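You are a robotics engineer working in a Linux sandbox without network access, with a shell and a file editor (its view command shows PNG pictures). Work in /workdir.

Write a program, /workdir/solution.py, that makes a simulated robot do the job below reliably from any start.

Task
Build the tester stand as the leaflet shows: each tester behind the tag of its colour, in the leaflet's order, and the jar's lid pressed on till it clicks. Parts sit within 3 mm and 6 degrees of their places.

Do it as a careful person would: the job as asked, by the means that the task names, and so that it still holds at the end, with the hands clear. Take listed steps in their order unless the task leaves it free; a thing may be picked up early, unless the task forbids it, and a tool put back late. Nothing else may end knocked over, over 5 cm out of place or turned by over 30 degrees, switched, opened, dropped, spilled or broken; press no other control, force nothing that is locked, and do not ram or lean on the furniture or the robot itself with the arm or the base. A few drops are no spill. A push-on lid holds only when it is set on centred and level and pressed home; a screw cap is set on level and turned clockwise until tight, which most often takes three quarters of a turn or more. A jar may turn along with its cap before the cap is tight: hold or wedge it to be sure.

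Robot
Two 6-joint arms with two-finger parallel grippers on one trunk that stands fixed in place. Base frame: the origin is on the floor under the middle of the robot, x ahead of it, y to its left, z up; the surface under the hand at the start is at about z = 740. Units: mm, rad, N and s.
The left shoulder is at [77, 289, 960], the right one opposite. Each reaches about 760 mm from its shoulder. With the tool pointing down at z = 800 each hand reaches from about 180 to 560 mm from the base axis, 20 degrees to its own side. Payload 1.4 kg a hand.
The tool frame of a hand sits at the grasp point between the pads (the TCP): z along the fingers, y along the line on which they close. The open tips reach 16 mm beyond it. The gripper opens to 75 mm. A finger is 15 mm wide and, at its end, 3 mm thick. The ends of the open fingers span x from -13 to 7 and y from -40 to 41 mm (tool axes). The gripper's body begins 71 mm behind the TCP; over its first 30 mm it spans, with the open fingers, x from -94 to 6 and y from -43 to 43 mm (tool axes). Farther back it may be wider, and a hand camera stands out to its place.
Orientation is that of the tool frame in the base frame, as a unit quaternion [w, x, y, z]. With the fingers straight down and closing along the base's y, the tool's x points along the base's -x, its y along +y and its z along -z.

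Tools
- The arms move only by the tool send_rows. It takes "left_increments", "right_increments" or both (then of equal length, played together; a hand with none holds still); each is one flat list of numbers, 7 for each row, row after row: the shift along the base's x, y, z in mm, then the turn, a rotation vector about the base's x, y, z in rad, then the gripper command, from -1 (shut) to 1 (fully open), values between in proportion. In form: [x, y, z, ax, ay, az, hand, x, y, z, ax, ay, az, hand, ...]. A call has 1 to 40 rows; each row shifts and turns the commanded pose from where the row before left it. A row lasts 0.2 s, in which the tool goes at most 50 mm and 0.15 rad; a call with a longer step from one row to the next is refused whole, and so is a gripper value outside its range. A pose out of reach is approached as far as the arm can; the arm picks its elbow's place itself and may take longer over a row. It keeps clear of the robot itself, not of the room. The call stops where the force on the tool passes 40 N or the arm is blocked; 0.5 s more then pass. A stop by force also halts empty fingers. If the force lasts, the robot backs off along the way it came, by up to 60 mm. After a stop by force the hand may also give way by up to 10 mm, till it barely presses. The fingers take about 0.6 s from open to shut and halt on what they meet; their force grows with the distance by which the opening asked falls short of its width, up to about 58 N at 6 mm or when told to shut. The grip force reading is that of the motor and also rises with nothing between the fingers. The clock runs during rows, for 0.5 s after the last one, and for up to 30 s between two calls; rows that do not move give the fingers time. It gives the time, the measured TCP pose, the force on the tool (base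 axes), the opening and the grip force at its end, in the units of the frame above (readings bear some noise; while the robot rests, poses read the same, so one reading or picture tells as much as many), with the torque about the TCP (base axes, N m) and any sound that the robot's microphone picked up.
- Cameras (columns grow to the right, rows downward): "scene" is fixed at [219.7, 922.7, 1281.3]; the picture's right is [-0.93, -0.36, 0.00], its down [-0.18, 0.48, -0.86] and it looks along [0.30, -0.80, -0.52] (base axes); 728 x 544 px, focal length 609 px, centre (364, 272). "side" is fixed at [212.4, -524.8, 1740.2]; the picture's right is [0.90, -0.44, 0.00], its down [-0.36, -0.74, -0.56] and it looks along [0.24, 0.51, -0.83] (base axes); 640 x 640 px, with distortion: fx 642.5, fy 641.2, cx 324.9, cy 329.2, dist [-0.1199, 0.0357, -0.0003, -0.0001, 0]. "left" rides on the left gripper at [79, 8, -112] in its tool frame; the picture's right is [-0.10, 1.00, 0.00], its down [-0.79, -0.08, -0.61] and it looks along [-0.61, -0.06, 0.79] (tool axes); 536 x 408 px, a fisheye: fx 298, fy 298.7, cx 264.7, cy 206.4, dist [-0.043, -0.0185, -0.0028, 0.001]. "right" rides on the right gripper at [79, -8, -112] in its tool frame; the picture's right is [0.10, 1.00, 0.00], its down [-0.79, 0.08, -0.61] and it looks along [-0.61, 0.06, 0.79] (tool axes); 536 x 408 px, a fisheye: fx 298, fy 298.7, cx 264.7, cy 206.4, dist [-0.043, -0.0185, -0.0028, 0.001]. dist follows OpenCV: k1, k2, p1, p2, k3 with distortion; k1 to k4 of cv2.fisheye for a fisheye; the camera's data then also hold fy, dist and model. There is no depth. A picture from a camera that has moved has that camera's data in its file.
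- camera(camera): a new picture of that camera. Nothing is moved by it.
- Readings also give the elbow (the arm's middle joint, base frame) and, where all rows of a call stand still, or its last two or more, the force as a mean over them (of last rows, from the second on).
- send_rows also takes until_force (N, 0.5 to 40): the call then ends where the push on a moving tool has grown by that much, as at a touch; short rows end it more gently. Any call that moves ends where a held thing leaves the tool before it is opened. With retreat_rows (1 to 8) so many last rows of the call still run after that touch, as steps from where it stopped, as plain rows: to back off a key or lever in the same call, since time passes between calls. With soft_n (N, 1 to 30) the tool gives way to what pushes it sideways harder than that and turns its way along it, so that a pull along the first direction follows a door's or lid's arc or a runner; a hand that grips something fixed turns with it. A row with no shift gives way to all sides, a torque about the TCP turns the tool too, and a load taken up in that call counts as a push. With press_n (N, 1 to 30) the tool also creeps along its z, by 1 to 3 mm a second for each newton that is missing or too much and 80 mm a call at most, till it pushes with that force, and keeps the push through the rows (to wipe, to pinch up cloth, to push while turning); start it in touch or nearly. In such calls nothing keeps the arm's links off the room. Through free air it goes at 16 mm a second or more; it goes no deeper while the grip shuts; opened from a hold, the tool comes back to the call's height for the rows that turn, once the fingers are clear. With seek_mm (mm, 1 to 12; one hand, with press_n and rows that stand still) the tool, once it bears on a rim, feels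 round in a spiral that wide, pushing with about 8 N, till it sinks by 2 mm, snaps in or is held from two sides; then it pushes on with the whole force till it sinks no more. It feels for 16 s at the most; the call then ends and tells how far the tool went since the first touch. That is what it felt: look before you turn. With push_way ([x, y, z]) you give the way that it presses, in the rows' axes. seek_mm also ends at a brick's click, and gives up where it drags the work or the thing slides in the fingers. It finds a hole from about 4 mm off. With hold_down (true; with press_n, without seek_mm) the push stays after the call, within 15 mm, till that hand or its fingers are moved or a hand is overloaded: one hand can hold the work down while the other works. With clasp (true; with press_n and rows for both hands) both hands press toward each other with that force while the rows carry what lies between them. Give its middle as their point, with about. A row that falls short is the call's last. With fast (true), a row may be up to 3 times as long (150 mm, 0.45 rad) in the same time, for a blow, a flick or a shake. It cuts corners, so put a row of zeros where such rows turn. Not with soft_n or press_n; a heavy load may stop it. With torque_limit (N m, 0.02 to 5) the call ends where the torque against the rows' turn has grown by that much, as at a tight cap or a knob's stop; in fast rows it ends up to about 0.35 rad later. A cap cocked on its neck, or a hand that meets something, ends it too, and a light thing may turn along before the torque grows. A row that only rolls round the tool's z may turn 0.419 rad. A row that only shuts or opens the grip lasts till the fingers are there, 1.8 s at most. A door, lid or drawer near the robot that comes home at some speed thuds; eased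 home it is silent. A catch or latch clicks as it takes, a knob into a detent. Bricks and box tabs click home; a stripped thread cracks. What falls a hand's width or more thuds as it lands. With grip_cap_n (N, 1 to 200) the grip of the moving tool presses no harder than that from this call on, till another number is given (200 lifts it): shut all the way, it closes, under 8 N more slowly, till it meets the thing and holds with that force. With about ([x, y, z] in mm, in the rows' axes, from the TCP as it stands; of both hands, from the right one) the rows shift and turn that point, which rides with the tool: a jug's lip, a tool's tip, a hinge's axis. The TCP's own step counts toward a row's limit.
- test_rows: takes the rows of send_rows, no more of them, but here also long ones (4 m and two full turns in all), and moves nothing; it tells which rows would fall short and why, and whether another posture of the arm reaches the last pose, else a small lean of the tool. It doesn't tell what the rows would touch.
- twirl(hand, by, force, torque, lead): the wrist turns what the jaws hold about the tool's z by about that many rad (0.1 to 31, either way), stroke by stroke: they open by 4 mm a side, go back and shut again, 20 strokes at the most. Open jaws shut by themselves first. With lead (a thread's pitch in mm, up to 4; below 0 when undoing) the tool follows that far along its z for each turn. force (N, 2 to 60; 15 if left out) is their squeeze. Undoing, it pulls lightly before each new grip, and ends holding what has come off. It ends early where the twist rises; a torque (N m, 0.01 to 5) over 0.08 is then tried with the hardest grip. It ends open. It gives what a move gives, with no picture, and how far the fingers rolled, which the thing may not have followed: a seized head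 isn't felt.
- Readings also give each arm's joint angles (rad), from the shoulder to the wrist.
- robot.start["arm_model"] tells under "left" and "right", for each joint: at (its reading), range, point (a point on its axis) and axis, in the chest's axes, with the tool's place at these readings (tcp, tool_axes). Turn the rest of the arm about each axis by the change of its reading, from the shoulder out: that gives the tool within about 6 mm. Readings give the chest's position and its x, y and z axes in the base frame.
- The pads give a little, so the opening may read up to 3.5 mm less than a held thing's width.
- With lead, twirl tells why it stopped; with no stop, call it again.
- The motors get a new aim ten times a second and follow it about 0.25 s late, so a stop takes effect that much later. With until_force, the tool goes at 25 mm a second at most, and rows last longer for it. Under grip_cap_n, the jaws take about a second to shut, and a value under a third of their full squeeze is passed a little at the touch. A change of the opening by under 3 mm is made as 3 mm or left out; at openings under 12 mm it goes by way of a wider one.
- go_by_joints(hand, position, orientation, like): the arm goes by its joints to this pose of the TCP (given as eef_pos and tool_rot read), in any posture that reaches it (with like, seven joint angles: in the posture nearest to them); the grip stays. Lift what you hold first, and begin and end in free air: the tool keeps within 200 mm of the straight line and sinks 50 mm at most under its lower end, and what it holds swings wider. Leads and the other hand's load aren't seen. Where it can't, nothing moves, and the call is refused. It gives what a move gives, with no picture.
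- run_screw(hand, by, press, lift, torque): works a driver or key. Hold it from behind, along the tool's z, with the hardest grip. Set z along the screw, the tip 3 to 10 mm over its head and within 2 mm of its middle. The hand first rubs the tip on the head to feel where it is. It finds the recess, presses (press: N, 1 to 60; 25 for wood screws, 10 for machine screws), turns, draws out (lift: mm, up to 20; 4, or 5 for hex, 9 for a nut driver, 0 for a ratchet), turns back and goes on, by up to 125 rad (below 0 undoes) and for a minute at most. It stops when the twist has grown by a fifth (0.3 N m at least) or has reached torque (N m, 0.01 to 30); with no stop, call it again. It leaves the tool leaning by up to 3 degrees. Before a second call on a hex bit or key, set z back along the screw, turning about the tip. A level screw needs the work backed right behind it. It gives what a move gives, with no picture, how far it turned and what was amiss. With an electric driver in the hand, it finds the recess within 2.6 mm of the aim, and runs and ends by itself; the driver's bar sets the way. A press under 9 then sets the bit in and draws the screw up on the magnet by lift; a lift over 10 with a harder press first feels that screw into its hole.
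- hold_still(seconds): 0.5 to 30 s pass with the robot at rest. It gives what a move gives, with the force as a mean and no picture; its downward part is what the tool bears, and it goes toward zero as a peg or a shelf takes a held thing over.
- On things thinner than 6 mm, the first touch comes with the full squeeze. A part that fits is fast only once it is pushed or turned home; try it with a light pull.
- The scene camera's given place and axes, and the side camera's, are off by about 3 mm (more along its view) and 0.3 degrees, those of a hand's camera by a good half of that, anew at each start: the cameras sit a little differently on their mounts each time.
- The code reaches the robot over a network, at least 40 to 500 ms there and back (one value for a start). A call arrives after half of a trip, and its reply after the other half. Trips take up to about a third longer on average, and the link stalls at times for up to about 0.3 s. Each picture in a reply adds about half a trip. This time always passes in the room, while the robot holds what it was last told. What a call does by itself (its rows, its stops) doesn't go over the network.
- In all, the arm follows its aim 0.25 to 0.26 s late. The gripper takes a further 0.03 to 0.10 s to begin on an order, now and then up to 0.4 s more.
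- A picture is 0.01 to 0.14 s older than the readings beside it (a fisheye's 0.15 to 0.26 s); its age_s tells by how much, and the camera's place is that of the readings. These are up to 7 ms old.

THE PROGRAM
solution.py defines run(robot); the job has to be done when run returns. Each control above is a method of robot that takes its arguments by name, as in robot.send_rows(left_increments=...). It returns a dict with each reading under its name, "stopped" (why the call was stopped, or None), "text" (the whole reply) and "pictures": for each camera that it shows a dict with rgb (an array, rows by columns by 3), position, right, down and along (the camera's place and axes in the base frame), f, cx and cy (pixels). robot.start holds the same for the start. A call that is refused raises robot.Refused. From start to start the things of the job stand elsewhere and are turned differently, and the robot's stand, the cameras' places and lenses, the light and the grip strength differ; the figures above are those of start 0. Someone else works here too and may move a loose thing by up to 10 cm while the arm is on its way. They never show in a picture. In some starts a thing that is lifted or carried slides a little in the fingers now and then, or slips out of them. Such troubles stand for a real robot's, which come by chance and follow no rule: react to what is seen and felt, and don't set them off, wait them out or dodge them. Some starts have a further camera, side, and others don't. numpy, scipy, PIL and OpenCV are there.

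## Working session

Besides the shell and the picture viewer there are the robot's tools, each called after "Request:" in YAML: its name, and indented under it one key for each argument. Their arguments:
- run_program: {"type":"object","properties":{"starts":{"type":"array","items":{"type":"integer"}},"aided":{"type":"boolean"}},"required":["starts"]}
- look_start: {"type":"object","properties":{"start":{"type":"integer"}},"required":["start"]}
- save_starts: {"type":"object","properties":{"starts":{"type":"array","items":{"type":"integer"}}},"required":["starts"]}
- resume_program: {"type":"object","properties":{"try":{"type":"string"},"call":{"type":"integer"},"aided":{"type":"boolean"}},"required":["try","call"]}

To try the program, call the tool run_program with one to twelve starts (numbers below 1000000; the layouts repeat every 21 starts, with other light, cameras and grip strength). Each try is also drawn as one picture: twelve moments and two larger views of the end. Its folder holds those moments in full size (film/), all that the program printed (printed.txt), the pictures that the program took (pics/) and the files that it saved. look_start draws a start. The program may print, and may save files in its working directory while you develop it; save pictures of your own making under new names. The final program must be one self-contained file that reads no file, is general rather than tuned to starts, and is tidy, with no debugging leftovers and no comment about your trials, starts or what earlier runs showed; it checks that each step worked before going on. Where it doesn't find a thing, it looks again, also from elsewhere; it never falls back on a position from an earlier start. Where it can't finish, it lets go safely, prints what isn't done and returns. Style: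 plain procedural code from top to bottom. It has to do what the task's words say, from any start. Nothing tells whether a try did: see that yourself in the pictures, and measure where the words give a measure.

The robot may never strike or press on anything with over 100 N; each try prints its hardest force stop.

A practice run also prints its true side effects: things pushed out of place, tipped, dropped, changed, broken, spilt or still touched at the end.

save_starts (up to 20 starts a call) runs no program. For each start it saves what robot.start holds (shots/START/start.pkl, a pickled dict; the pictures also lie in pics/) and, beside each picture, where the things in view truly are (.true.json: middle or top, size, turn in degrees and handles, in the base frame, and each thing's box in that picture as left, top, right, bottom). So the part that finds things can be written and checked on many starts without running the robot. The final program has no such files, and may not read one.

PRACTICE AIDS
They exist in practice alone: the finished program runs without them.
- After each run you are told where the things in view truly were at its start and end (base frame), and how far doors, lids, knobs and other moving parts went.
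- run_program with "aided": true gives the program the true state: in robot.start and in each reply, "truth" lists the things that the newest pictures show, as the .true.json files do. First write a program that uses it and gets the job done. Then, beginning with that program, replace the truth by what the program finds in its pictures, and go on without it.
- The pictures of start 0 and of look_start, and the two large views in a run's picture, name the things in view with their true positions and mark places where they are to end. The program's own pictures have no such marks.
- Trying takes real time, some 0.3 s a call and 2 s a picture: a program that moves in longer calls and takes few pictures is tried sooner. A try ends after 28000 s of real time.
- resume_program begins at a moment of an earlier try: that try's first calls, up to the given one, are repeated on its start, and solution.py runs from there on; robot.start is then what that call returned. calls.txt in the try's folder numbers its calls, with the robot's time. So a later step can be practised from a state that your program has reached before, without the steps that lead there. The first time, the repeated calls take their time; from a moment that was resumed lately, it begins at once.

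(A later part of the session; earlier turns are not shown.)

View /workdir/viz/scene_0.png

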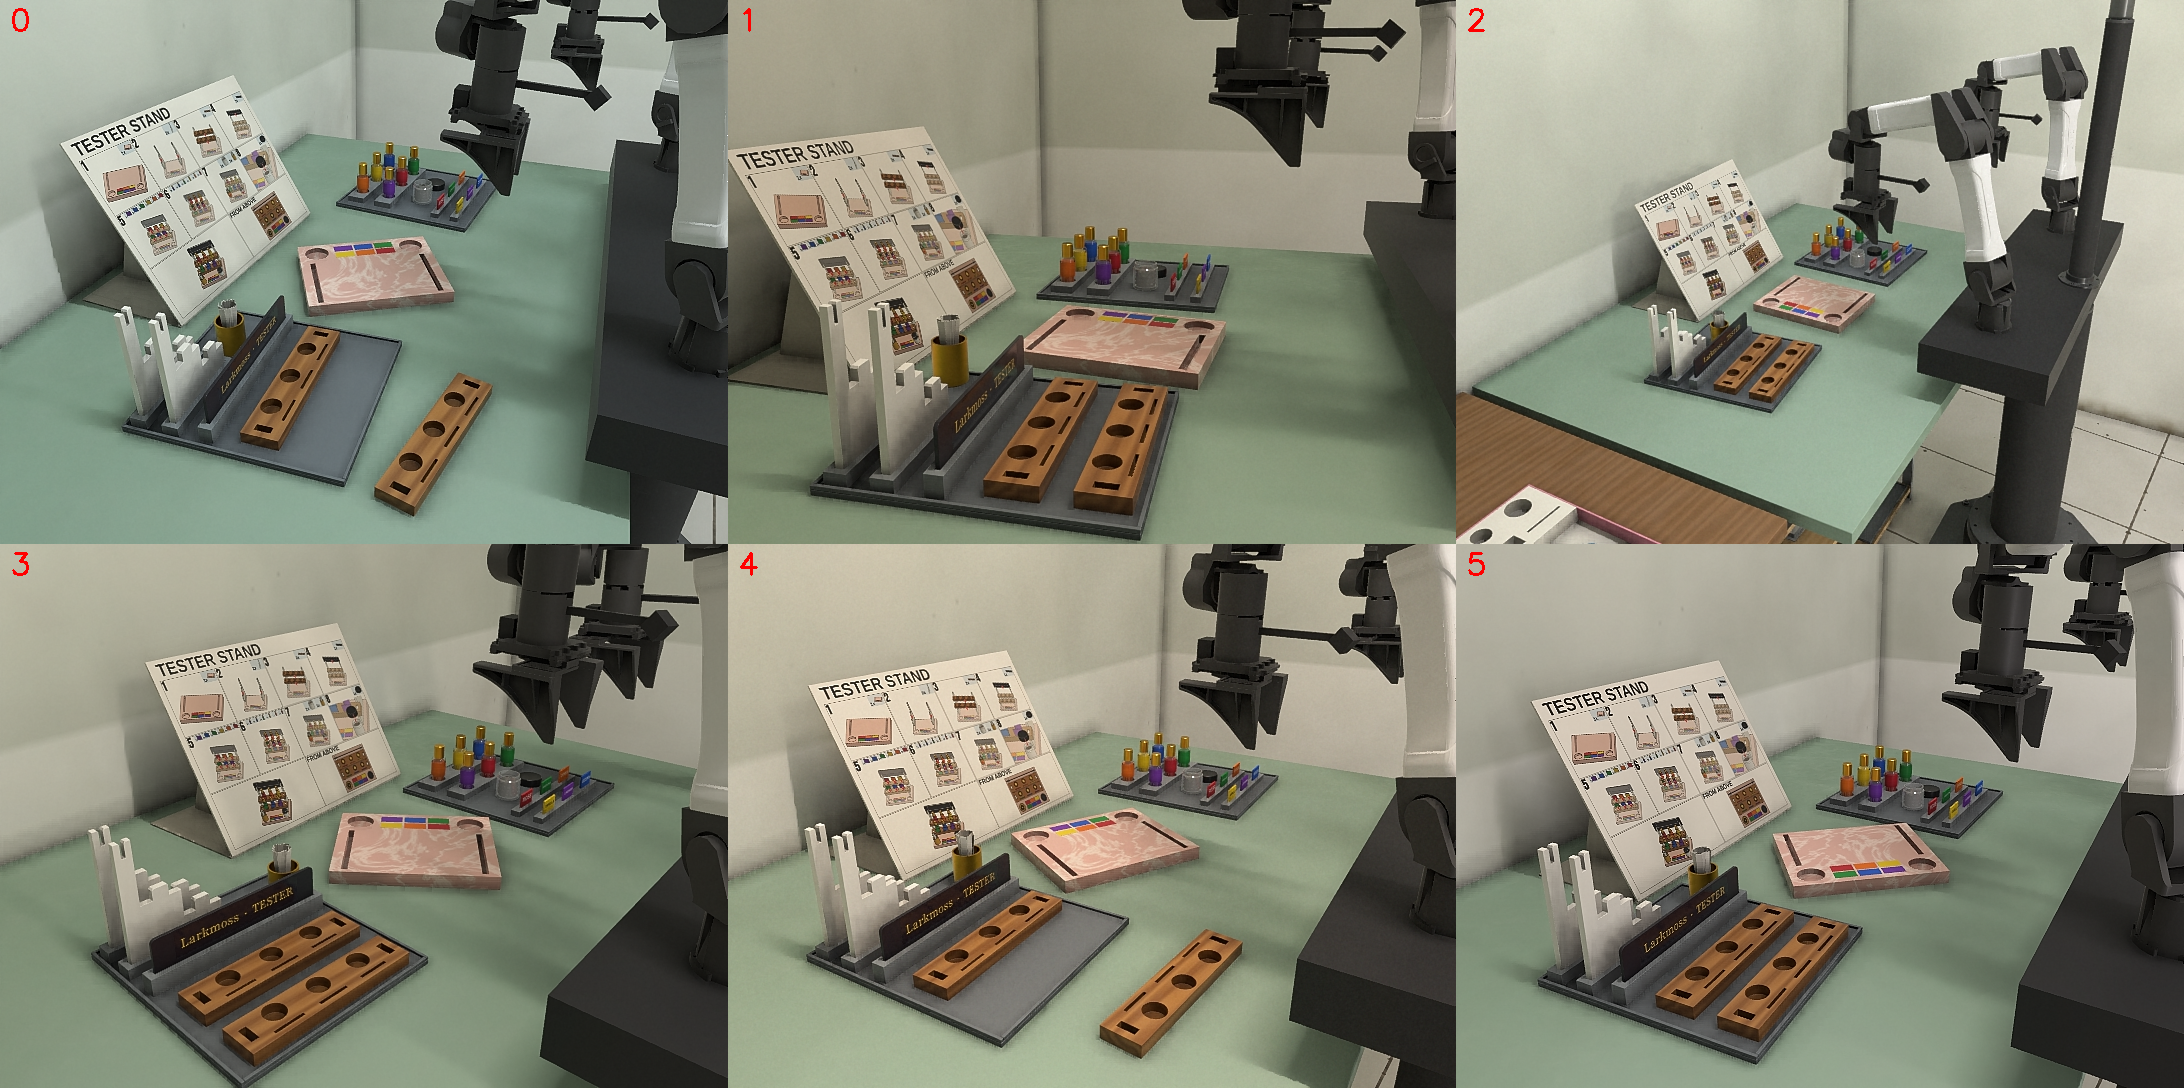

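View /workdir/viz/scene_1.png

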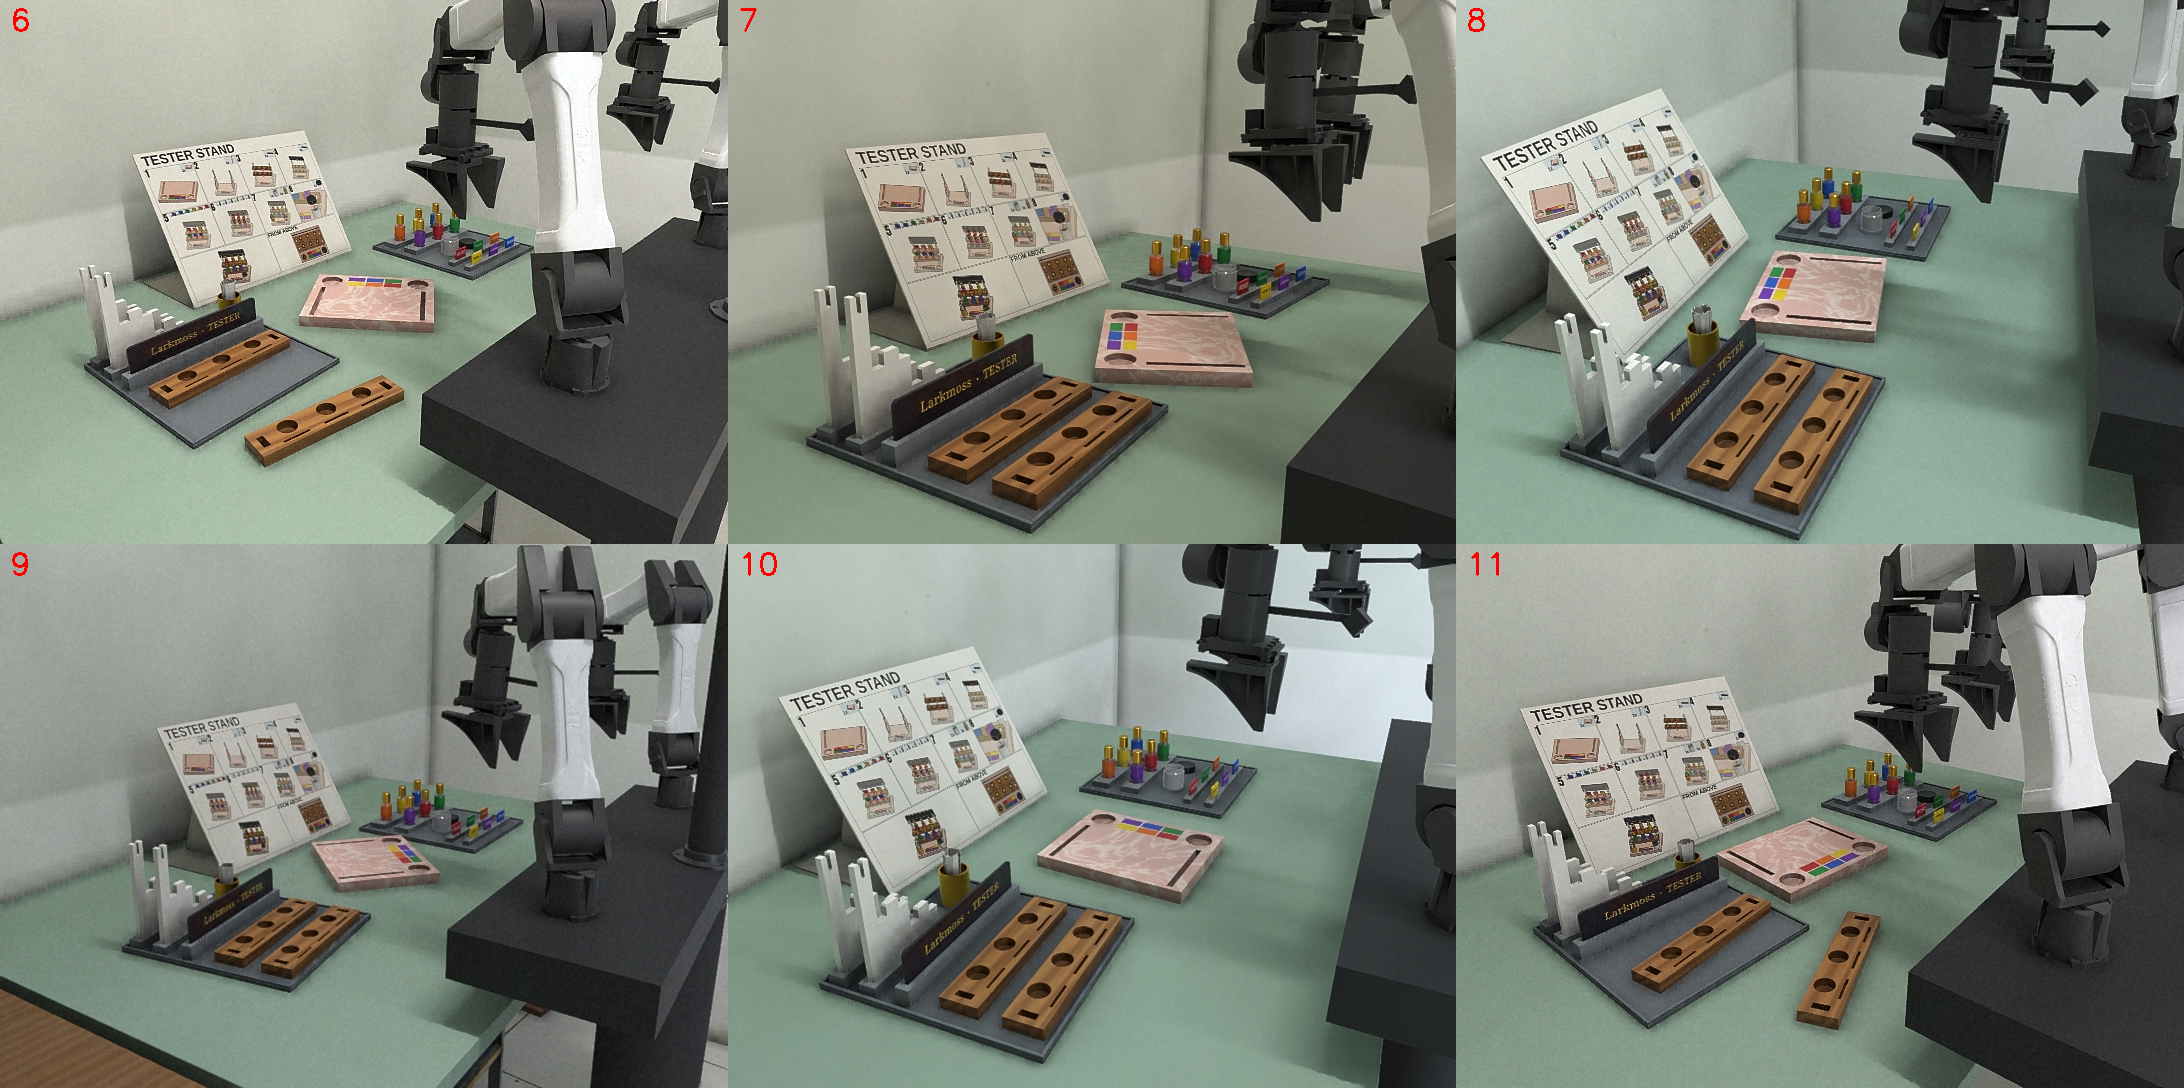

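View /workdir/viz/scene_2.png

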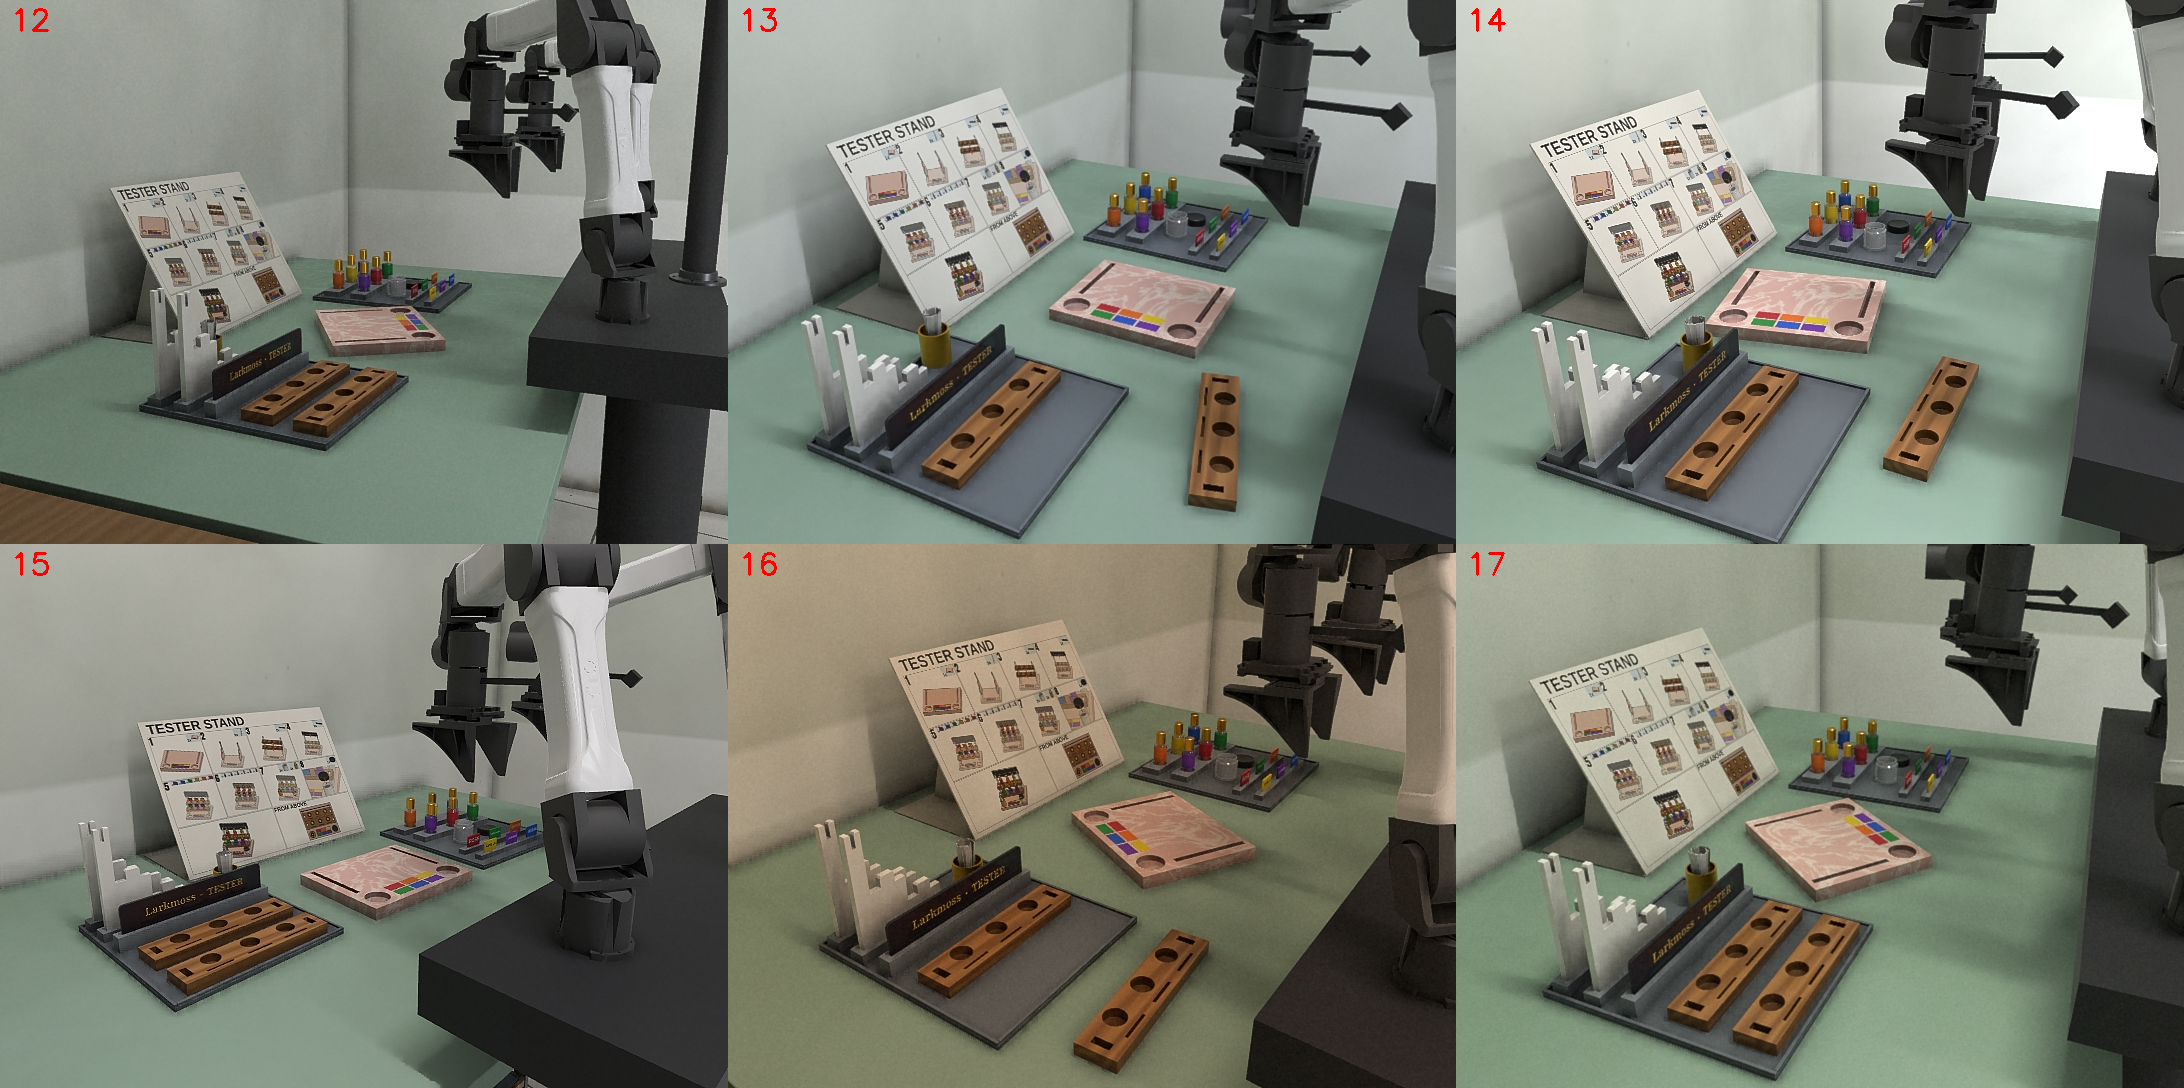

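Request:
save_starts:
  starts: [20,21,22,23,24,25,26,27,28,29,30,31,32,33,34,35,36,37,38,39]

```text
shots/20: start.pkl, pics/000_scene.true.json, pics/000_right.true.json, pics/000_left.true.json, pics/000_side.true.json
shots/21: start.pkl, pics/000_scene.true.json, pics/000_right.true.json, pics/000_left.true.json, pics/000_side.true.json
shots/22: start.pkl, pics/000_scene.true.json, pics/000_right.true.json, pics/000_left.true.json, pics/000_side.true.json
shots/23: start.pkl, pics/000_scene.true.json, pics/000_right.true.json, pics/000_left.true.json, pics/000_side.true.json
shots/24: start.pkl, pics/000_scene.true.json, pics/000_right.true.json, pics/000_left.true.json, pics/000_side.true.json
shots/25: start.pkl, pics/000_scene.true.json, pics/000_right.true.json, pics/000_left.true.json, pics/000_side.true.json
shots/26: start.pkl, pics/000_scene.true.json, pics/000_right.true.json, pics/000_left.true.json, pics/000_side.true.json
shots/27: start.pkl, pics/000_scene.true.json, pics/000_right.true.json, pics/000_left.true.json, pics/000_side.true.json
shots/28: start.pkl, pics/000_scene.true.json, pics/000_right.true.json, pics/000_left.true.json, pics/000_side.true.json
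shots/29: start.pkl, pics/000_scene.true.json, pics/000_right.true.json, pics/000_left.true.json, pics/000_side.true.json
shots/30: start.pkl, pics/000_scene.true.json, pics/000_right.true.json, pics/000_left.true.json, pics/000_side.true.json
shots/31: start.pkl, pics/000_scene.true.json, pics/000_right.true.json, pics/000_left.true.json, pics/000_side.true.json
shots/32: start.pkl, pics/000_scene.true.json, pics/000_right.true.json, pics/000_left.true.json, pics/000_side.true.json
shots/33: start.pkl, pics/000_scene.true.json, pics/000_right.true.json, pics/000_left.true.json, pics/000_side.true.json
shots/34: start.pkl, pics/000_scene.true.json, pics/000_right.true.json, pics/000_left.true.json, pics/000_side.true.json
shots/35: start.pkl, pics/000_scene.true.json, pics/000_right.true.json, pics/000_left.true.json, pics/000_side.true.json
shots/36: start.pkl, pics/000_scene.true.json, pics/000_right.true.json, pics/000_left.true.json, pics/000_side.true.json
shots/37: start.pkl, pics/000_scene.true.json, pics/000_right.true.json, pics/000_left.true.json, pics/000_side.true.json
shots/38: start.pkl, pics/000_scene.true.json, pics/000_right.true.json, pics/000_left.true.json, pics/000_side.true.json
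shots/39: start.pkl, pics/000_scene.true.json, pics/000_right.true.json, pics/000_left.true.json, pics/000_side.true.json
```

```bash
cd /workdir; cat > tools/survey2.py <<'E'
import json,pickle,glob,numpy as np,cv2
for s in range(40):
    st=pickle.load(open(f'shots/{s}/start.pkl','rb'))
    T={}
    for f in glob.glob(f'shots/{s}/pics/*.true.json'):
        for t in json.load(open(f))['things']:
            T[(t['name'],tuple(t['centre']))]=t
    o=[]
    for k,t in sorted(T.items()):
        if t['name'] in('pink stone plinth','wooden step','name board','red tester') or 'purple' in t['name'] or 'jar' in t['name']:
            o.append('%s(%d,%d,%d)'%(t['name'].split()[-1][:5],t['centre'][0],t['centre'][1],t['yaw']))
    print(s,len(st['pictures']),st['pictures']['scene']['position'].round(),round(st['pictures']['scene']['f']),' '.join(o), st['pictures']['left']['f'],st['pictures']['left']['rgb'].shape[:2], len(T))
E
python3 tools/survey2.py
python3 - <<'E'
import pickle,numpy as np,cv2
st=pickle.load(open(f'/workdir/shots/7/start.pkl','rb'))
im=st['pictures']['scene']['rgb'][...,::-1][120:360,110:400]
cv2.imwrite('/workdir/viz/a.png',cv2.resize(im,None,fx=4,fy=4,interpolation=cv2.INTER_CUBIC))
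E
```

```text
0 4 [ 220.  923. 1281.] 609 board(578,393,-86) plint(520,94,31) teste(583,-270,-95) step(320,409,-101) step(516,389,-86) 298.0 (408, 536) 16
1 4 [ 317.  981. 1078.] 725 board(578,390,-88) plint(500,124,-5) teste(586,-185,-90) step(440,386,-88) step(516,388,-88) 298.0 (408, 536) 16
2 4 [-258. 1592. 1548.] 747 board(563,508,-83) plint(520,186,179) teste(592,-131,-92) step(426,491,-83) step(501,500,-83) 298.0 (408, 536) 16
3 4 [ -18.  868. 1222.] 705 board(530,449,-93) plint(522,127,37) teste(587,-177,-89) step(392,457,-93) step(468,452,-93) 298.0 (408, 536) 16
4 4 [  60.  920. 1170.] 657 board(571,423,-88) plint(544,119,62) teste(601,-236,-88) step(292,381,85) step(509,421,-88) 298.0 (408, 536) 16
5 4 [  74.  909. 1183.] 666 board(555,398,-85) plint(499,75,-137) teste(579,-225,-90) step(418,387,-85) step(493,393,-85) 298.0 (408, 536) 16
6 4 [-124.  835. 1192.] 562 board(573,447,-88) plint(506,126,36) teste(616,-235,-91) step(315,421,-99) step(511,444,-88) 298.0 (408, 536) 16
7 4 [  27.  836. 1097.] 713 board(541,342,-86) plint(472,35,121) teste(594,-306,-93) step(404,332,-86) step(479,338,-86) 298.0 (408, 536) 16
8 4 [ 252.  955. 1235.] 649 board(568,417,-94) plint(536,120,100) teste(589,-190,-91) step(430,427,-94) step(506,422,-94) 298.0 (408, 536) 16
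9 4 [-197. 1161. 1231.] 747 board(547,388,-81) plint(527,28,-41) teste(579,-275,-90) step(410,367,-81) step(485,378,-81) 298.0 (408, 536) 16
10 4 [ 152.  948. 1218.] 650 board(578,425,-88) plint(485,118,-2) teste(582,-208,-91) step(441,419,-88) step(516,422,-88) 298.0 (408, 536) 16
11 4 [ -53.  835. 1199.] 586 board(572,423,-93) plint(542,142,-96) teste(582,-202,-91) step(307,339,-69) step(475,415,-83) 298.0 (408, 536) 16
12 4 [  33. 1335. 1120.] 747 board(529,452,-94) plint(479,122,-58) teste(596,-194,-91) step(391,462,-94) step(467,456,-94) 298.0 (408, 536) 16
13 4 [ 152.  875. 1260.] 680 board(588,362,-90) plint(481,27,179) teste(586,-289,-92) step(291,267,105) step(526,363,-90) 298.0 (408, 536) 16
14 4 [ 188.  908. 1227.] 675 board(565,385,-90) plint(557,97,-170) teste(581,-230,-92) step(309,270,87) step(503,385,-90) 298.0 (408, 536) 16
15 4 [-143.  799. 1121.] 576 board(580,436,-89) plint(497,123,-92) teste(591,-183,-93) step(442,433,-89) step(518,435,-89) 298.0 (408, 536) 16
16 4 [  21.  824. 1225.] 668 board(564,373,-87) plint(496,30,154) teste(589,-287,-88) step(312,345,-85) step(502,370,-87) 298.0 (408, 536) 16
17 4 [ 199.  921. 1223.] 672 board(569,390,-92) plint(512,90,-39) teste(579,-225,-90) step(431,395,-92) step(507,392,-92) 298.0 (408, 536) 16
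18 4 [-103. 1247. 1327.] 747 board(586,471,-90) plint(490,180,-161) teste(585,-175,-85) step(448,472,-90) step(524,472,-90) 298.0 (408, 536) 16
19 4 [ -58.  858. 1126.] 712 board(544,439,-87) plint(526,166,-176) teste(588,-179,-87) step(406,433,-87) step(482,436,-87) 298.0 (408, 536) 16
20 4 [ 172.  905. 1148.] 652 board(574,338,-92) plint(494,23,-21) teste(588,-308,-95) step(312,368,110) step(512,340,-92) 298.0 (408, 536) 16
21 4 [ 257.  938. 1259.] 609 board(578,393,-86) plint(520,94,31) teste(583,-270,-95) step(320,409,-101) step(516,389,-86) 298.0 (408, 536) 16
22 4 [  39.  884. 1137.] 649 board(578,390,-88) plint(500,124,-5) teste(586,-185,-90) step(440,386,-88) step(516,388,-88) 298.0 (408, 536) 16
23 4 [   9.  967. 1213.] 633 board(563,508,-83) plint(520,186,179) teste(592,-131,-92) step(426,491,-83) step(501,500,-83) 298.0 (408, 536) 16
24 4 [-234. 1122. 1383.] 747 board(530,449,-93) plint(522,127,37) teste(587,-177,-89) step(392,457,-93) step(468,452,-93) 298.0 (408, 536) 16
25 4 [ -48.  880. 1135.] 731 board(571,423,-88) plint(544,119,62) teste(601,-236,-88) step(292,381,85) step(509,421,-88) 298.0 (408, 536) 16
26 4 [-162. 1127. 1392.] 747 board(555,398,-85) plint(499,75,-137) teste(579,-225,-90) step(418,387,-85) step(493,393,-85) 298.0 (408, 536) 16
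27 4 [ 226.  970. 1295.] 640 board(573,447,-88) plint(506,126,36) teste(616,-235,-91) step(315,421,-99) step(511,444,-88) 298.0 (408, 536) 16
28 4 [ 117.  852. 1195.] 665 board(541,342,-86) plint(472,35,121) teste(594,-306,-93) step(404,332,-86) step(479,338,-86) 298.0 (408, 536) 16
29 4 [ -26.  837. 1223.] 734 board(568,417,-94) plint(536,120,100) teste(589,-190,-91) step(430,427,-94) step(506,422,-94) 298.0 (408, 536) 16
30 4 [ -63.  845. 1080.] 707 board(547,388,-81) plint(527,28,-41) teste(579,-275,-90) step(410,367,-81) step(485,378,-81) 298.0 (408, 536) 16
31 4 [  92.  935. 1170.] 624 board(578,425,-88) plint(485,118,-2) teste(582,-208,-91) step(441,419,-88) step(516,422,-88) 298.0 (408, 536) 16
32 4 [  34.  863. 1283.] 718 board(572,423,-93) plint(542,142,-96) teste(582,-202,-91) step(307,339,-69) step(475,415,-83) 298.0 (408, 536) 16
33 4 [ -70. 1268. 1225.] 747 board(529,452,-94) plint(479,122,-58) teste(596,-194,-91) step(391,462,-94) step(467,456,-94) 298.0 (408, 536) 16
34 4 [  88.  898. 1095.] 631 board(588,362,-90) plint(481,27,179) teste(586,-289,-92) step(291,267,105) step(526,363,-90) 298.0 (408, 536) 16
35 4 [-147. 1127. 1322.] 747 board(565,385,-90) plint(557,97,-170) teste(581,-230,-92) step(309,270,87) step(503,385,-90) 298.0 (408, 536) 16
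36 4 [ -97.  852. 1068.] 704 board(580,436,-89) plint(497,123,-92) teste(591,-183,-93) step(442,433,-89) step(518,435,-89) 298.0 (408, 536) 16
37 4 [ -37.  833. 1118.] 714 board(564,373,-87) plint(496,30,154) teste(589,-287,-88) step(312,345,-85) step(502,370,-87) 298.0 (408, 536) 16
38 4 [ -62.  821. 1171.] 594 board(569,390,-92) plint(512,90,-39) teste(579,-225,-90) step(431,395,-92) step(507,392,-92) 298.0 (408, 536) 16
39 4 [  97.  987. 1161.] 623 board(586,471,-90) plint(490,180,-161) teste(585,-175,-85) step(448,472,-90) step(524,472,-90) 298.0 (408, 536) 16
```

View /workdir/viz/a.png

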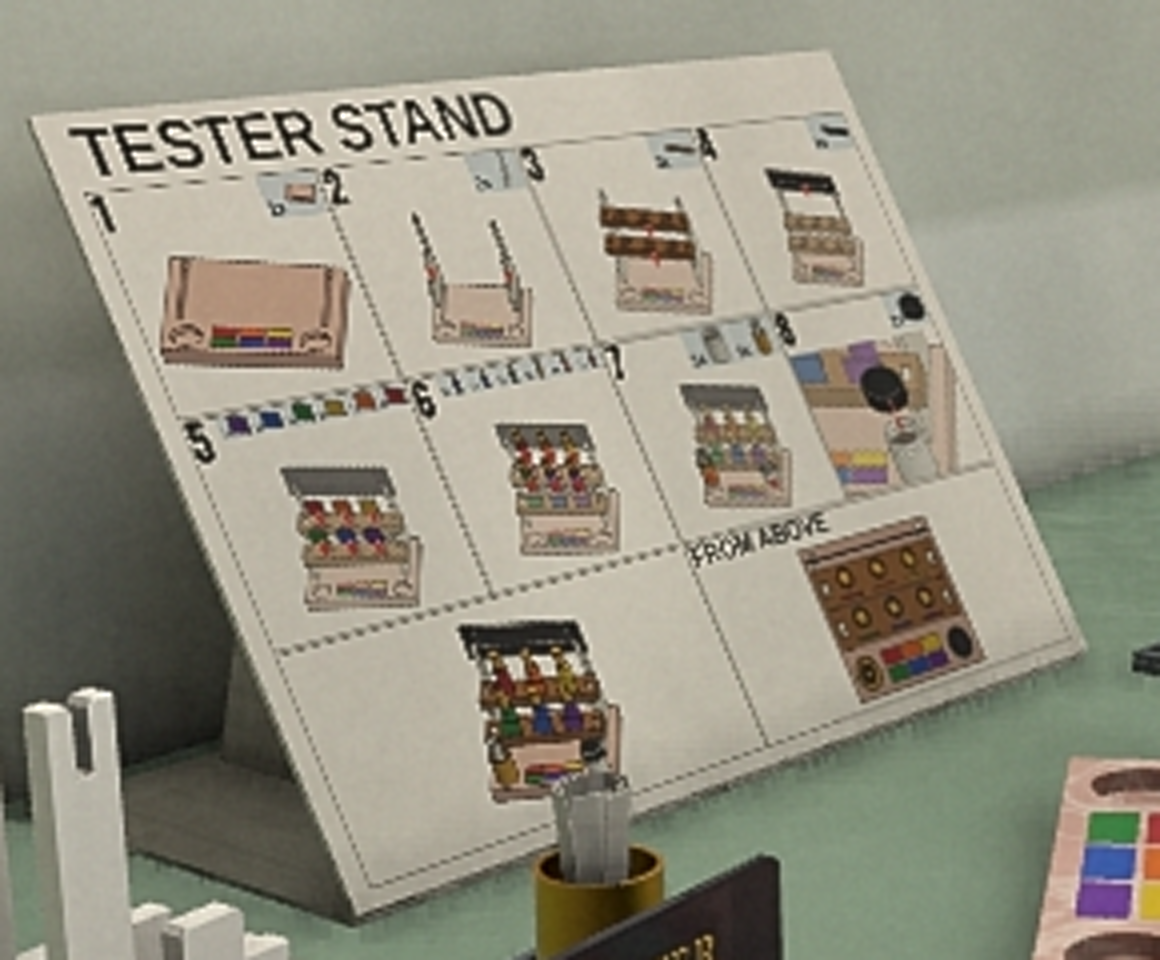

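```bash
cd /workdir; mkdir -p dev; cat > dev/geo.py <<'E'
import numpy as np, cv2
from scipy.spatial.transform import Rotation as Rot
def rv(v): return Rot.from_rotvec(np.asarray(v,float)).as_matrix()
def tv(R): return Rot.from_matrix(R).as_rotvec()
def quat(q): return Rot.from_quat([q[1],q[2],q[3],q[0]]).as_matrix()
def T_(R=np.eye(3),p=(0,0,0)):
    T=np.eye(4);T[:3,:3]=R;T[:3,3]=p;return T
def inv(T): return T_(T[:3,:3].T,-T[:3,:3].T@T[:3,3])
def Rz(d): return rv([0,0,np.radians(d)])
def Ry(d): return rv([0,np.radians(d),0])
def Rx(d): return rv([np.radians(d),0,0])
def ap(T,P): return np.asarray(P,float)@T[:3,:3].T+T[:3,3]
def campose(p):
    R=np.stack([p['right'],p['down'],p['along']],1).astype(float)
    u,s,v=np.linalg.svd(R)
    return T_(u@v,p['position'])
def proj(p,Pc):
    Pc=np.asarray(Pc,float);x,y,z=Pc[...,0],Pc[...,1],Pc[...,2]
    m=p.get('model');d=p.get('dist')
    if m=='fisheye':
        r=np.hypot(x,y)+1e-9;t=np.arctan2(r,z);t2=t*t
        k=t*(1+t2*(d[0]+t2*(d[1]+t2*(d[2]+t2*d[3]))))/r;u,v=x*k,y*k
    else:
        u,v=x/z,y/z
        if d is not None:
            r2=u*u+v*v;k=1+r2*(d[0]+r2*(d[1]+r2*d[4]))
            u,v=u*k+2*d[2]*u*v+d[3]*(r2+2*u*u),v*k+d[2]*(r2+2*v*v)+2*d[3]*u*v
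    return np.stack([p['f']*u+p['cx'],p.get('fy',p['f'])*v+p['cy']],-1)
def ray(p,uv):
    uv=np.asarray(uv,float);u=(uv[...,0]-p['cx'])/p['f'];v=(uv[...,1]-p['cy'])/p.get('fy',p['f'])
    m=p.get('model');d=p.get('dist')
    if m=='fisheye':
        r=np.hypot(u,v)+1e-9;t=r.copy()
        for _ in range(12):
            t2=t*t;t=np.minimum(r/(1+t2*(d[0]+t2*(d[1]+t2*(d[2]+t2*d[3])))),1.5)
        return np.stack([u/r*np.sin(t),v/r*np.sin(t),np.cos(t)],-1)
    a,b=u.copy(),v.copy()
    if d is not None:
        for _ in range(12):
            r2=a*a+b*b;k=1+r2*(d[0]+r2*(d[1]+r2*d[4]))
            a,b=(u-2*d[2]*a*b-d[3]*(r2+2*a*a))/k,(v-d[2]*(r2+2*b*b)-2*d[3]*a*b)/k
    o=np.stack([a,b,np.ones_like(a)],-1);return o/np.linalg.norm(o,axis=-1,keepdims=True)
def tri(obs):
    A=np.zeros((3,3));b=np.zeros(3)
    for p,C,uv in obs:
        d=C[:3,:3]@ray(p,uv);M=np.eye(3)-np.outer(d,d);A+=M;b+=M@C[:3,3]
    return np.linalg.solve(A,b)
def fk(m,q,frames=False):
    T=np.eye(4);Ts=[]
    for a,p,q0,qi in zip(m['axis'],m['point'],m['at'],q):
        a=np.array(a,float)
        if a.any():
            R=rv(a/np.linalg.norm(a)*(qi-q0));T=T@T_(R,np.array(p)-R@p)
        Ts.append(T)
    u,s,v=np.linalg.svd(np.array(m['tool_axes']).T)
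    E=T_(p=(0,0,960))@T@T_(u@v,m['tcp'])
    return (E,Ts) if frames else E
E
python3 - <<'E'
import sys;sys.path.insert(0,'/workdir/dev')
from geo import *
import pickle
st=pickle.load(open('/workdir/shots/0/start.pkl','rb'));P=st['pictures']
for a,b in [((61,141),(449,90)),((233,76),(587,238)),((310,215),(478,358)),((180,326),(373,208))]:
    print(tri([(P['scene'],campose(P['scene']),a),(P['side'],campose(P['side']),b)]).round())
np.set_printoptions(precision=3,suppress=True)
for s in [0,1,2,3,22]:
  st=pickle.load(open(f'/workdir/shots/{s}/start.pkl','rb'));P=st['pictures']
  for h in ['left','right']:
    E=T_(quat(st[h+'_tool_rot']),st[h+'_eef_pos'])
    X=inv(E)@campose(P[h]);print(h,X[:3,3],np.degrees(tv(X[:3,:3])), P[h]['f'],P[h]['cx'],P[h]['dist'])
    m=st['arm_model'][h]
    print('   fk0',fk(m,[0,0,0,np.pi/2,0,np.pi/2,0])[:3].ravel())
E
```

```text
[ 887.  323. 1004.]
[ 877.  -97. 1001.]
[730. -93. 736.]
[742. 330. 739.]
left [  79.006    7.25  -111.576] [-28.415 -31.341  91.597] 298.0 264.7 [-0.043 -0.018 -0.003  0.001]
   fk0 [  -0.      -0.       1.     565.32    -0.       1.       0.     299.954
   -1.      -0.      -0.    1239.885]
right [  78.647   -7.247 -112.818] [-30.515 -27.745  80.934] 298.0 264.7 [-0.043 -0.018 -0.003  0.001]
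   fk0 [  -0.      -0.       1.     565.274    0.       1.       0.    -300.065
   -1.       0.      -0.    1239.927]
left [  79.251    7.459 -111.919] [-28.475 -31.348  91.712] 298.0 264.7 [-0.043 -0.018 -0.003  0.001]
   fk0 [   0.       0.       1.     565.265    0.       1.      -0.     299.966
   -1.       0.       0.    1239.992]
right [  78.664   -8.282 -112.543] [-30.582 -27.671  81.111] 298.0 264.7 [-0.043 -0.018 -0.003  0.001]
   fk0 [   0.      0.      1.    565.26    0.      1.     -0.   -300.08   -1.
    0.      0.   1239.93]
left [  79.024    7.602 -111.936] [-28.519 -31.378  91.769] 298.0 264.7 [-0.043 -0.018 -0.003  0.001]
   fk0 [  -0.      -0.       1.     565.311    0.       1.       0.     300.037
   -1.       0.      -0.    1239.883]
right [  78.52    -7.813 -112.487] [-30.674 -27.727  81.055] 298.0 264.7 [-0.043 -0.018 -0.003  0.001]
   fk0 [  -0.       0.       1.     565.283    0.       1.      -0.    -300.
   -1.       0.      -0.    1239.946]
left [  78.914    8.085 -111.907] [-28.442 -31.444  91.811] 298.0 264.7 [-0.043 -0.018 -0.003  0.001]
   fk0 [  -0.      -0.       1.     565.295   -0.       1.       0.     300.063
   -1.      -0.      -0.    1239.895]
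right [  79.402   -8.028 -112.662] [-30.608 -27.771  81.185] 298.0 264.7 [-0.043 -0.018 -0.003  0.001]
   fk0 [  -0.      -0.       1.     565.322   -0.       1.       0.    -299.974
   -1.      -0.      -0.    1239.999]
left [  79.34     7.499 -111.841] [-28.462 -31.407  91.788] 298.0 264.7 [-0.043 -0.018 -0.003  0.001]
   fk0 [   0.      -0.       1.     565.406   -0.       1.       0.     300.077
   -1.      -0.       0.    1239.979]
right [  78.059   -7.147 -112.989] [-30.429 -27.738  81.232] 298.0 264.7 [-0.043 -0.018 -0.003  0.001]
   fk0 [   0.      -0.       1.     565.196    0.       1.       0.    -300.021
   -1.       0.       0.    1240.013]
```

```bash
cd /workdir; cat > dev/e1.py <<'E'
import time,pickle
LOG=[]
def pose(r,h): return T_(quat(r[h+'_tool_rot']),r[h+'_eef_pos'])
def rows_to(A,B,g,step=25,rstep=0.1):
    d=B[:3,3]-A[:3,3];w=tv(B[:3,:3]@A[:3,:3].T)
    n=int(max(1,np.ceil(np.linalg.norm(d)/step),np.ceil(np.linalg.norm(w)/rstep)))
    return [float(x) for x in list(d/n)+list(w/n)+[g]]*n
def down(yaw=0,tilt=0): return Rz(yaw)@Ry(-tilt)@np.diag([-1.,1,-1])
def run(robot):
    np.set_printoptions(precision=2,suppress=True)
    r=robot.start
    print([a for a in dir(robot) if not a.startswith('_')])
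    def show(r,h,tag,C):
        E=pose(r,h);print(tag,'t',r['t'],E[:3,3],'err',E[:3,3]-C[:3,3],np.degrees(tv(E[:3,:3]@C[:3,:3].T)),r[h+'_contact_force'],r['stopped'],list(r['pictures']))
    C=pose(r,'left')
    t=time.time();r=robot.send_rows(left_increments=[0,0,0,0,0,0,1]);print(time.time()-t);print(r['text']);print(r.keys())
    show(r,'left','zero',C)
    views=[(560,116,1000,40),(640,230,960,45),(640,116,960,45),(640,0,960,45),(600,230,880,45),(600,116,880,45),(600,0,880,45),(600,20,820,35),(600,200,830,35)]
    for x,y,z,tl in views:
        B=T_(down(0,tl),(x,y,z))
        t=time.time();r=robot.send_rows(left_increments=rows_to(C,B,1));C=B;print(time.time()-t)
        show(r,'left','move',C)
        r=robot.send_rows(left_increments=[0,0,0,0,0,0,1]*2);show(r,'left','zero',C)
        t=time.time();r=robot.camera(camera='left');print('cam',time.time()-t);show(r,'left','cam',C)
    print(r['text'])
    print(robot.test_rows(left_increments=[300,0,0,0,0,0,1]))
E
cat dev/geo.py dev/e1.py > solution.py
```

```text
(no output)
```

Request:
run_program:
  starts: [0]
  aided: true

```text
start 0: the program crashed; ended at 5 s after 4 calls; force stops 0; side effects: none; picture: runs/004_start0/film.png
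truly, at the start (base frame, mm): pink stone plinth middle [520.0, 94.0, 750.0], turned 31.0 degrees; stepped side middle [619.0, 451.0, 825.0], turned 4.0 degrees; stepped side middle [662.0, 454.0, 825.0], turned 4.0 degrees; wooden step middle [320.0, 409.0, 748.0], turned -101.0 degrees; wooden step middle [516.0, 389.0, 754.0], turned -86.0 degrees; name board middle [578.0, 393.0, 778.0], turned -86.0 degrees; red scent tag middle [475.0, -191.0, 763.0], turned -95.0 degrees; red tester middle [583.0, -270.0, 784.0], turned -95.0 degrees; orange scent tag middle [463.0, -331.0, 763.0], turned -95.0 degrees; orange tester middle [649.0, -206.0, 784.0], turned -95.0 degrees; yellow scent tag middle [435.0, -188.0, 763.0], turned -95.0 degrees; yellow tester middle [643.0, -275.0, 784.0], turned -95.0 degrees; green scent tag middle [469.0, -261.0, 763.0], turned -95.0 degrees; green tester middle [577.0, -340.0, 784.0], turned -95.0 degrees; blue scent tag middle [424.0, -327.0, 763.0], turned -95.0 degrees; blue tester middle [637.0, -345.0, 784.0], turned -95.0 degrees
truly, at the end (base frame, mm): pink stone plinth middle [520.0, 94.0, 750.0], turned 31.0 degrees; stepped side middle [619.0, 451.0, 825.0], turned 4.0 degrees; stepped side middle [662.0, 454.0, 825.0], turned 4.0 degrees; wooden step middle [320.0, 409.0, 748.0], turned -101.0 degrees; wooden step middle [516.0, 389.0, 754.0], turned -86.0 degrees; name board middle [578.0, 393.0, 778.0], turned -86.0 degrees; red scent tag middle [475.0, -191.0, 763.0], turned -95.0 degrees; red tester middle [583.0, -270.0, 784.0], turned -95.0 degrees; orange scent tag middle [463.0, -331.0, 763.0], turned -95.0 degrees; orange tester middle [649.0, -206.0, 784.0], turned -95.0 degrees; yellow scent tag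 middle [435.0, -188.0, 763.0], turned -95.0 degrees; yellow tester middle [643.0, -275.0, 784.0], turned -95.0 degrees; green scent tag middle [469.0, -261.0, 763.0], turned -95.0 degrees; green tester middle [577.0, -340.0, 784.0], turned -95.0 degrees; blue scent tag middle [424.0, -327.0, 763.0], turned -95.0 degrees; blue tester middle [637.0, -345.0, 784.0], turned -95.0 degrees
ft_eef_pos: [311.7, 111.0, 962.4]
left_tool_rot: [-0.006, 0.003, 1.0, -0.001]
left_contact_force: [0.6, 0.1, 0.7]
left_mean force: [0.26, -0.09, 0.14]
left_torque: [-0.01, 0.02, -0.03]
left_opening: 74.9
left_grip_force: 0.1
left_joint angles: [0.565, 0.312, 0.0, 1.536, 1.304, 1.562, 0.56]
left_elbow: [145.1, 245.9, 1211.0]
right_eef_pos: [232.9, -492.5, 960.4]
right_tool_rot: [-0.003, 0.003, 1.0, 0.003]
right_contact_force: [0.4, -0.8, -0.2]
right_mean force: [-0.12, 0.05, -0.18]
right_torque: [0.02, -0.01, 0.03]
right_opening: 74.9
right_grip_force: 0.0
right_joint angles: [-0.726, 0.08, 0.0, 1.82, 1.25, 1.573, -0.721]
right_elbow: [90.8, -327.0, 1223.2]
left joints allow a turn about the tool's z of: [2.793, -1.396]
chest position: [-0.1, -0.0, 959.9]
chest axes: [[1.0, 0.0, 0.0], [0.0, 1.0, 0.0], [0.0, 0.0, 1.0]]
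dict_keys(['stopped', 'text', 't', 'left_eef_pos', 'left_tool_rot', 'left_contact_force', 'left_mean force', 'left_torque', 'left_opening', 'left_grip_force', 'left_joint angles', 'left_elbow', 'right_eef_pos', 'right_tool_rot', 'right_contact_force', 'right_mean force', 'right_torque', 'right_opening', 'right_grip_force', 'right_joint angles', 'right_elbow', "left joints allow a turn about the tool's z of", 'chest position', 'chest axes', 'truth', 'pictures'])
zero t 1.3 [311.7 111.  962.4] err [-0.1  0.2  0. ] [0.   0.   0.11] [0.6, 0.1, 0.7] None []
0.6712698936462402
move t 4.2 [ 553.3  115.5 1001.1] err [-6.7 -0.5  1.1] [-0.39  0.85 -0.26] [-0.5, 0.5, 0.3] None []
zero t 5.1 [ 554.3  116.  1001.2] err [-5.7  0.   1.2] [-0.32  0.74 -0.12] [-2.3, 0.2, -0.8] None []
cam 0.7239654064178467
Traceback (most recent call last):
  File "solution.py", line 81, in run
    t=time.time();r=robot.camera(camera='left');print('cam',time.time()-t);show(r,'left','cam',C)
                                                                           ~~~~^^^^^^^^^^^^^^^^^^
  File "solution.py", line 71, in show
    E=pose(r,h);print(tag,'t',r['t'],E[:3,3],'err',E[:3,3]-C[:3,3],np.degrees(tv(E[:3,:3]@C[:3,:3].T)),r[h+'_contact_force'],r['stopped'],list(r['pictures']))
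  File "solution.py", line 60, in pose
    def pose(r,h): return T_(quat(r[h+'_tool_rot']),r[h+'_eef_pos'])
                                  ~^^^^^^^^^^^^^^^
KeyError: 'left_tool_rot'
```

```bash
cd /workdir; python3 - <<'E'
s=open('dev/e1.py').read()
s=s.replace("""t=time.time();r=robot.camera(camera='left');print('cam',time.time()-t);show(r,'left','cam',C)""","""t=time.time();c=robot.camera(camera='left');print('cam',time.time()-t,c.keys(),c['text'],list(c['pictures']))""")
open('dev/e1.py','w').write(s)
E
cat dev/geo.py dev/e1.py > solution.py
```

```text
(no output)
```

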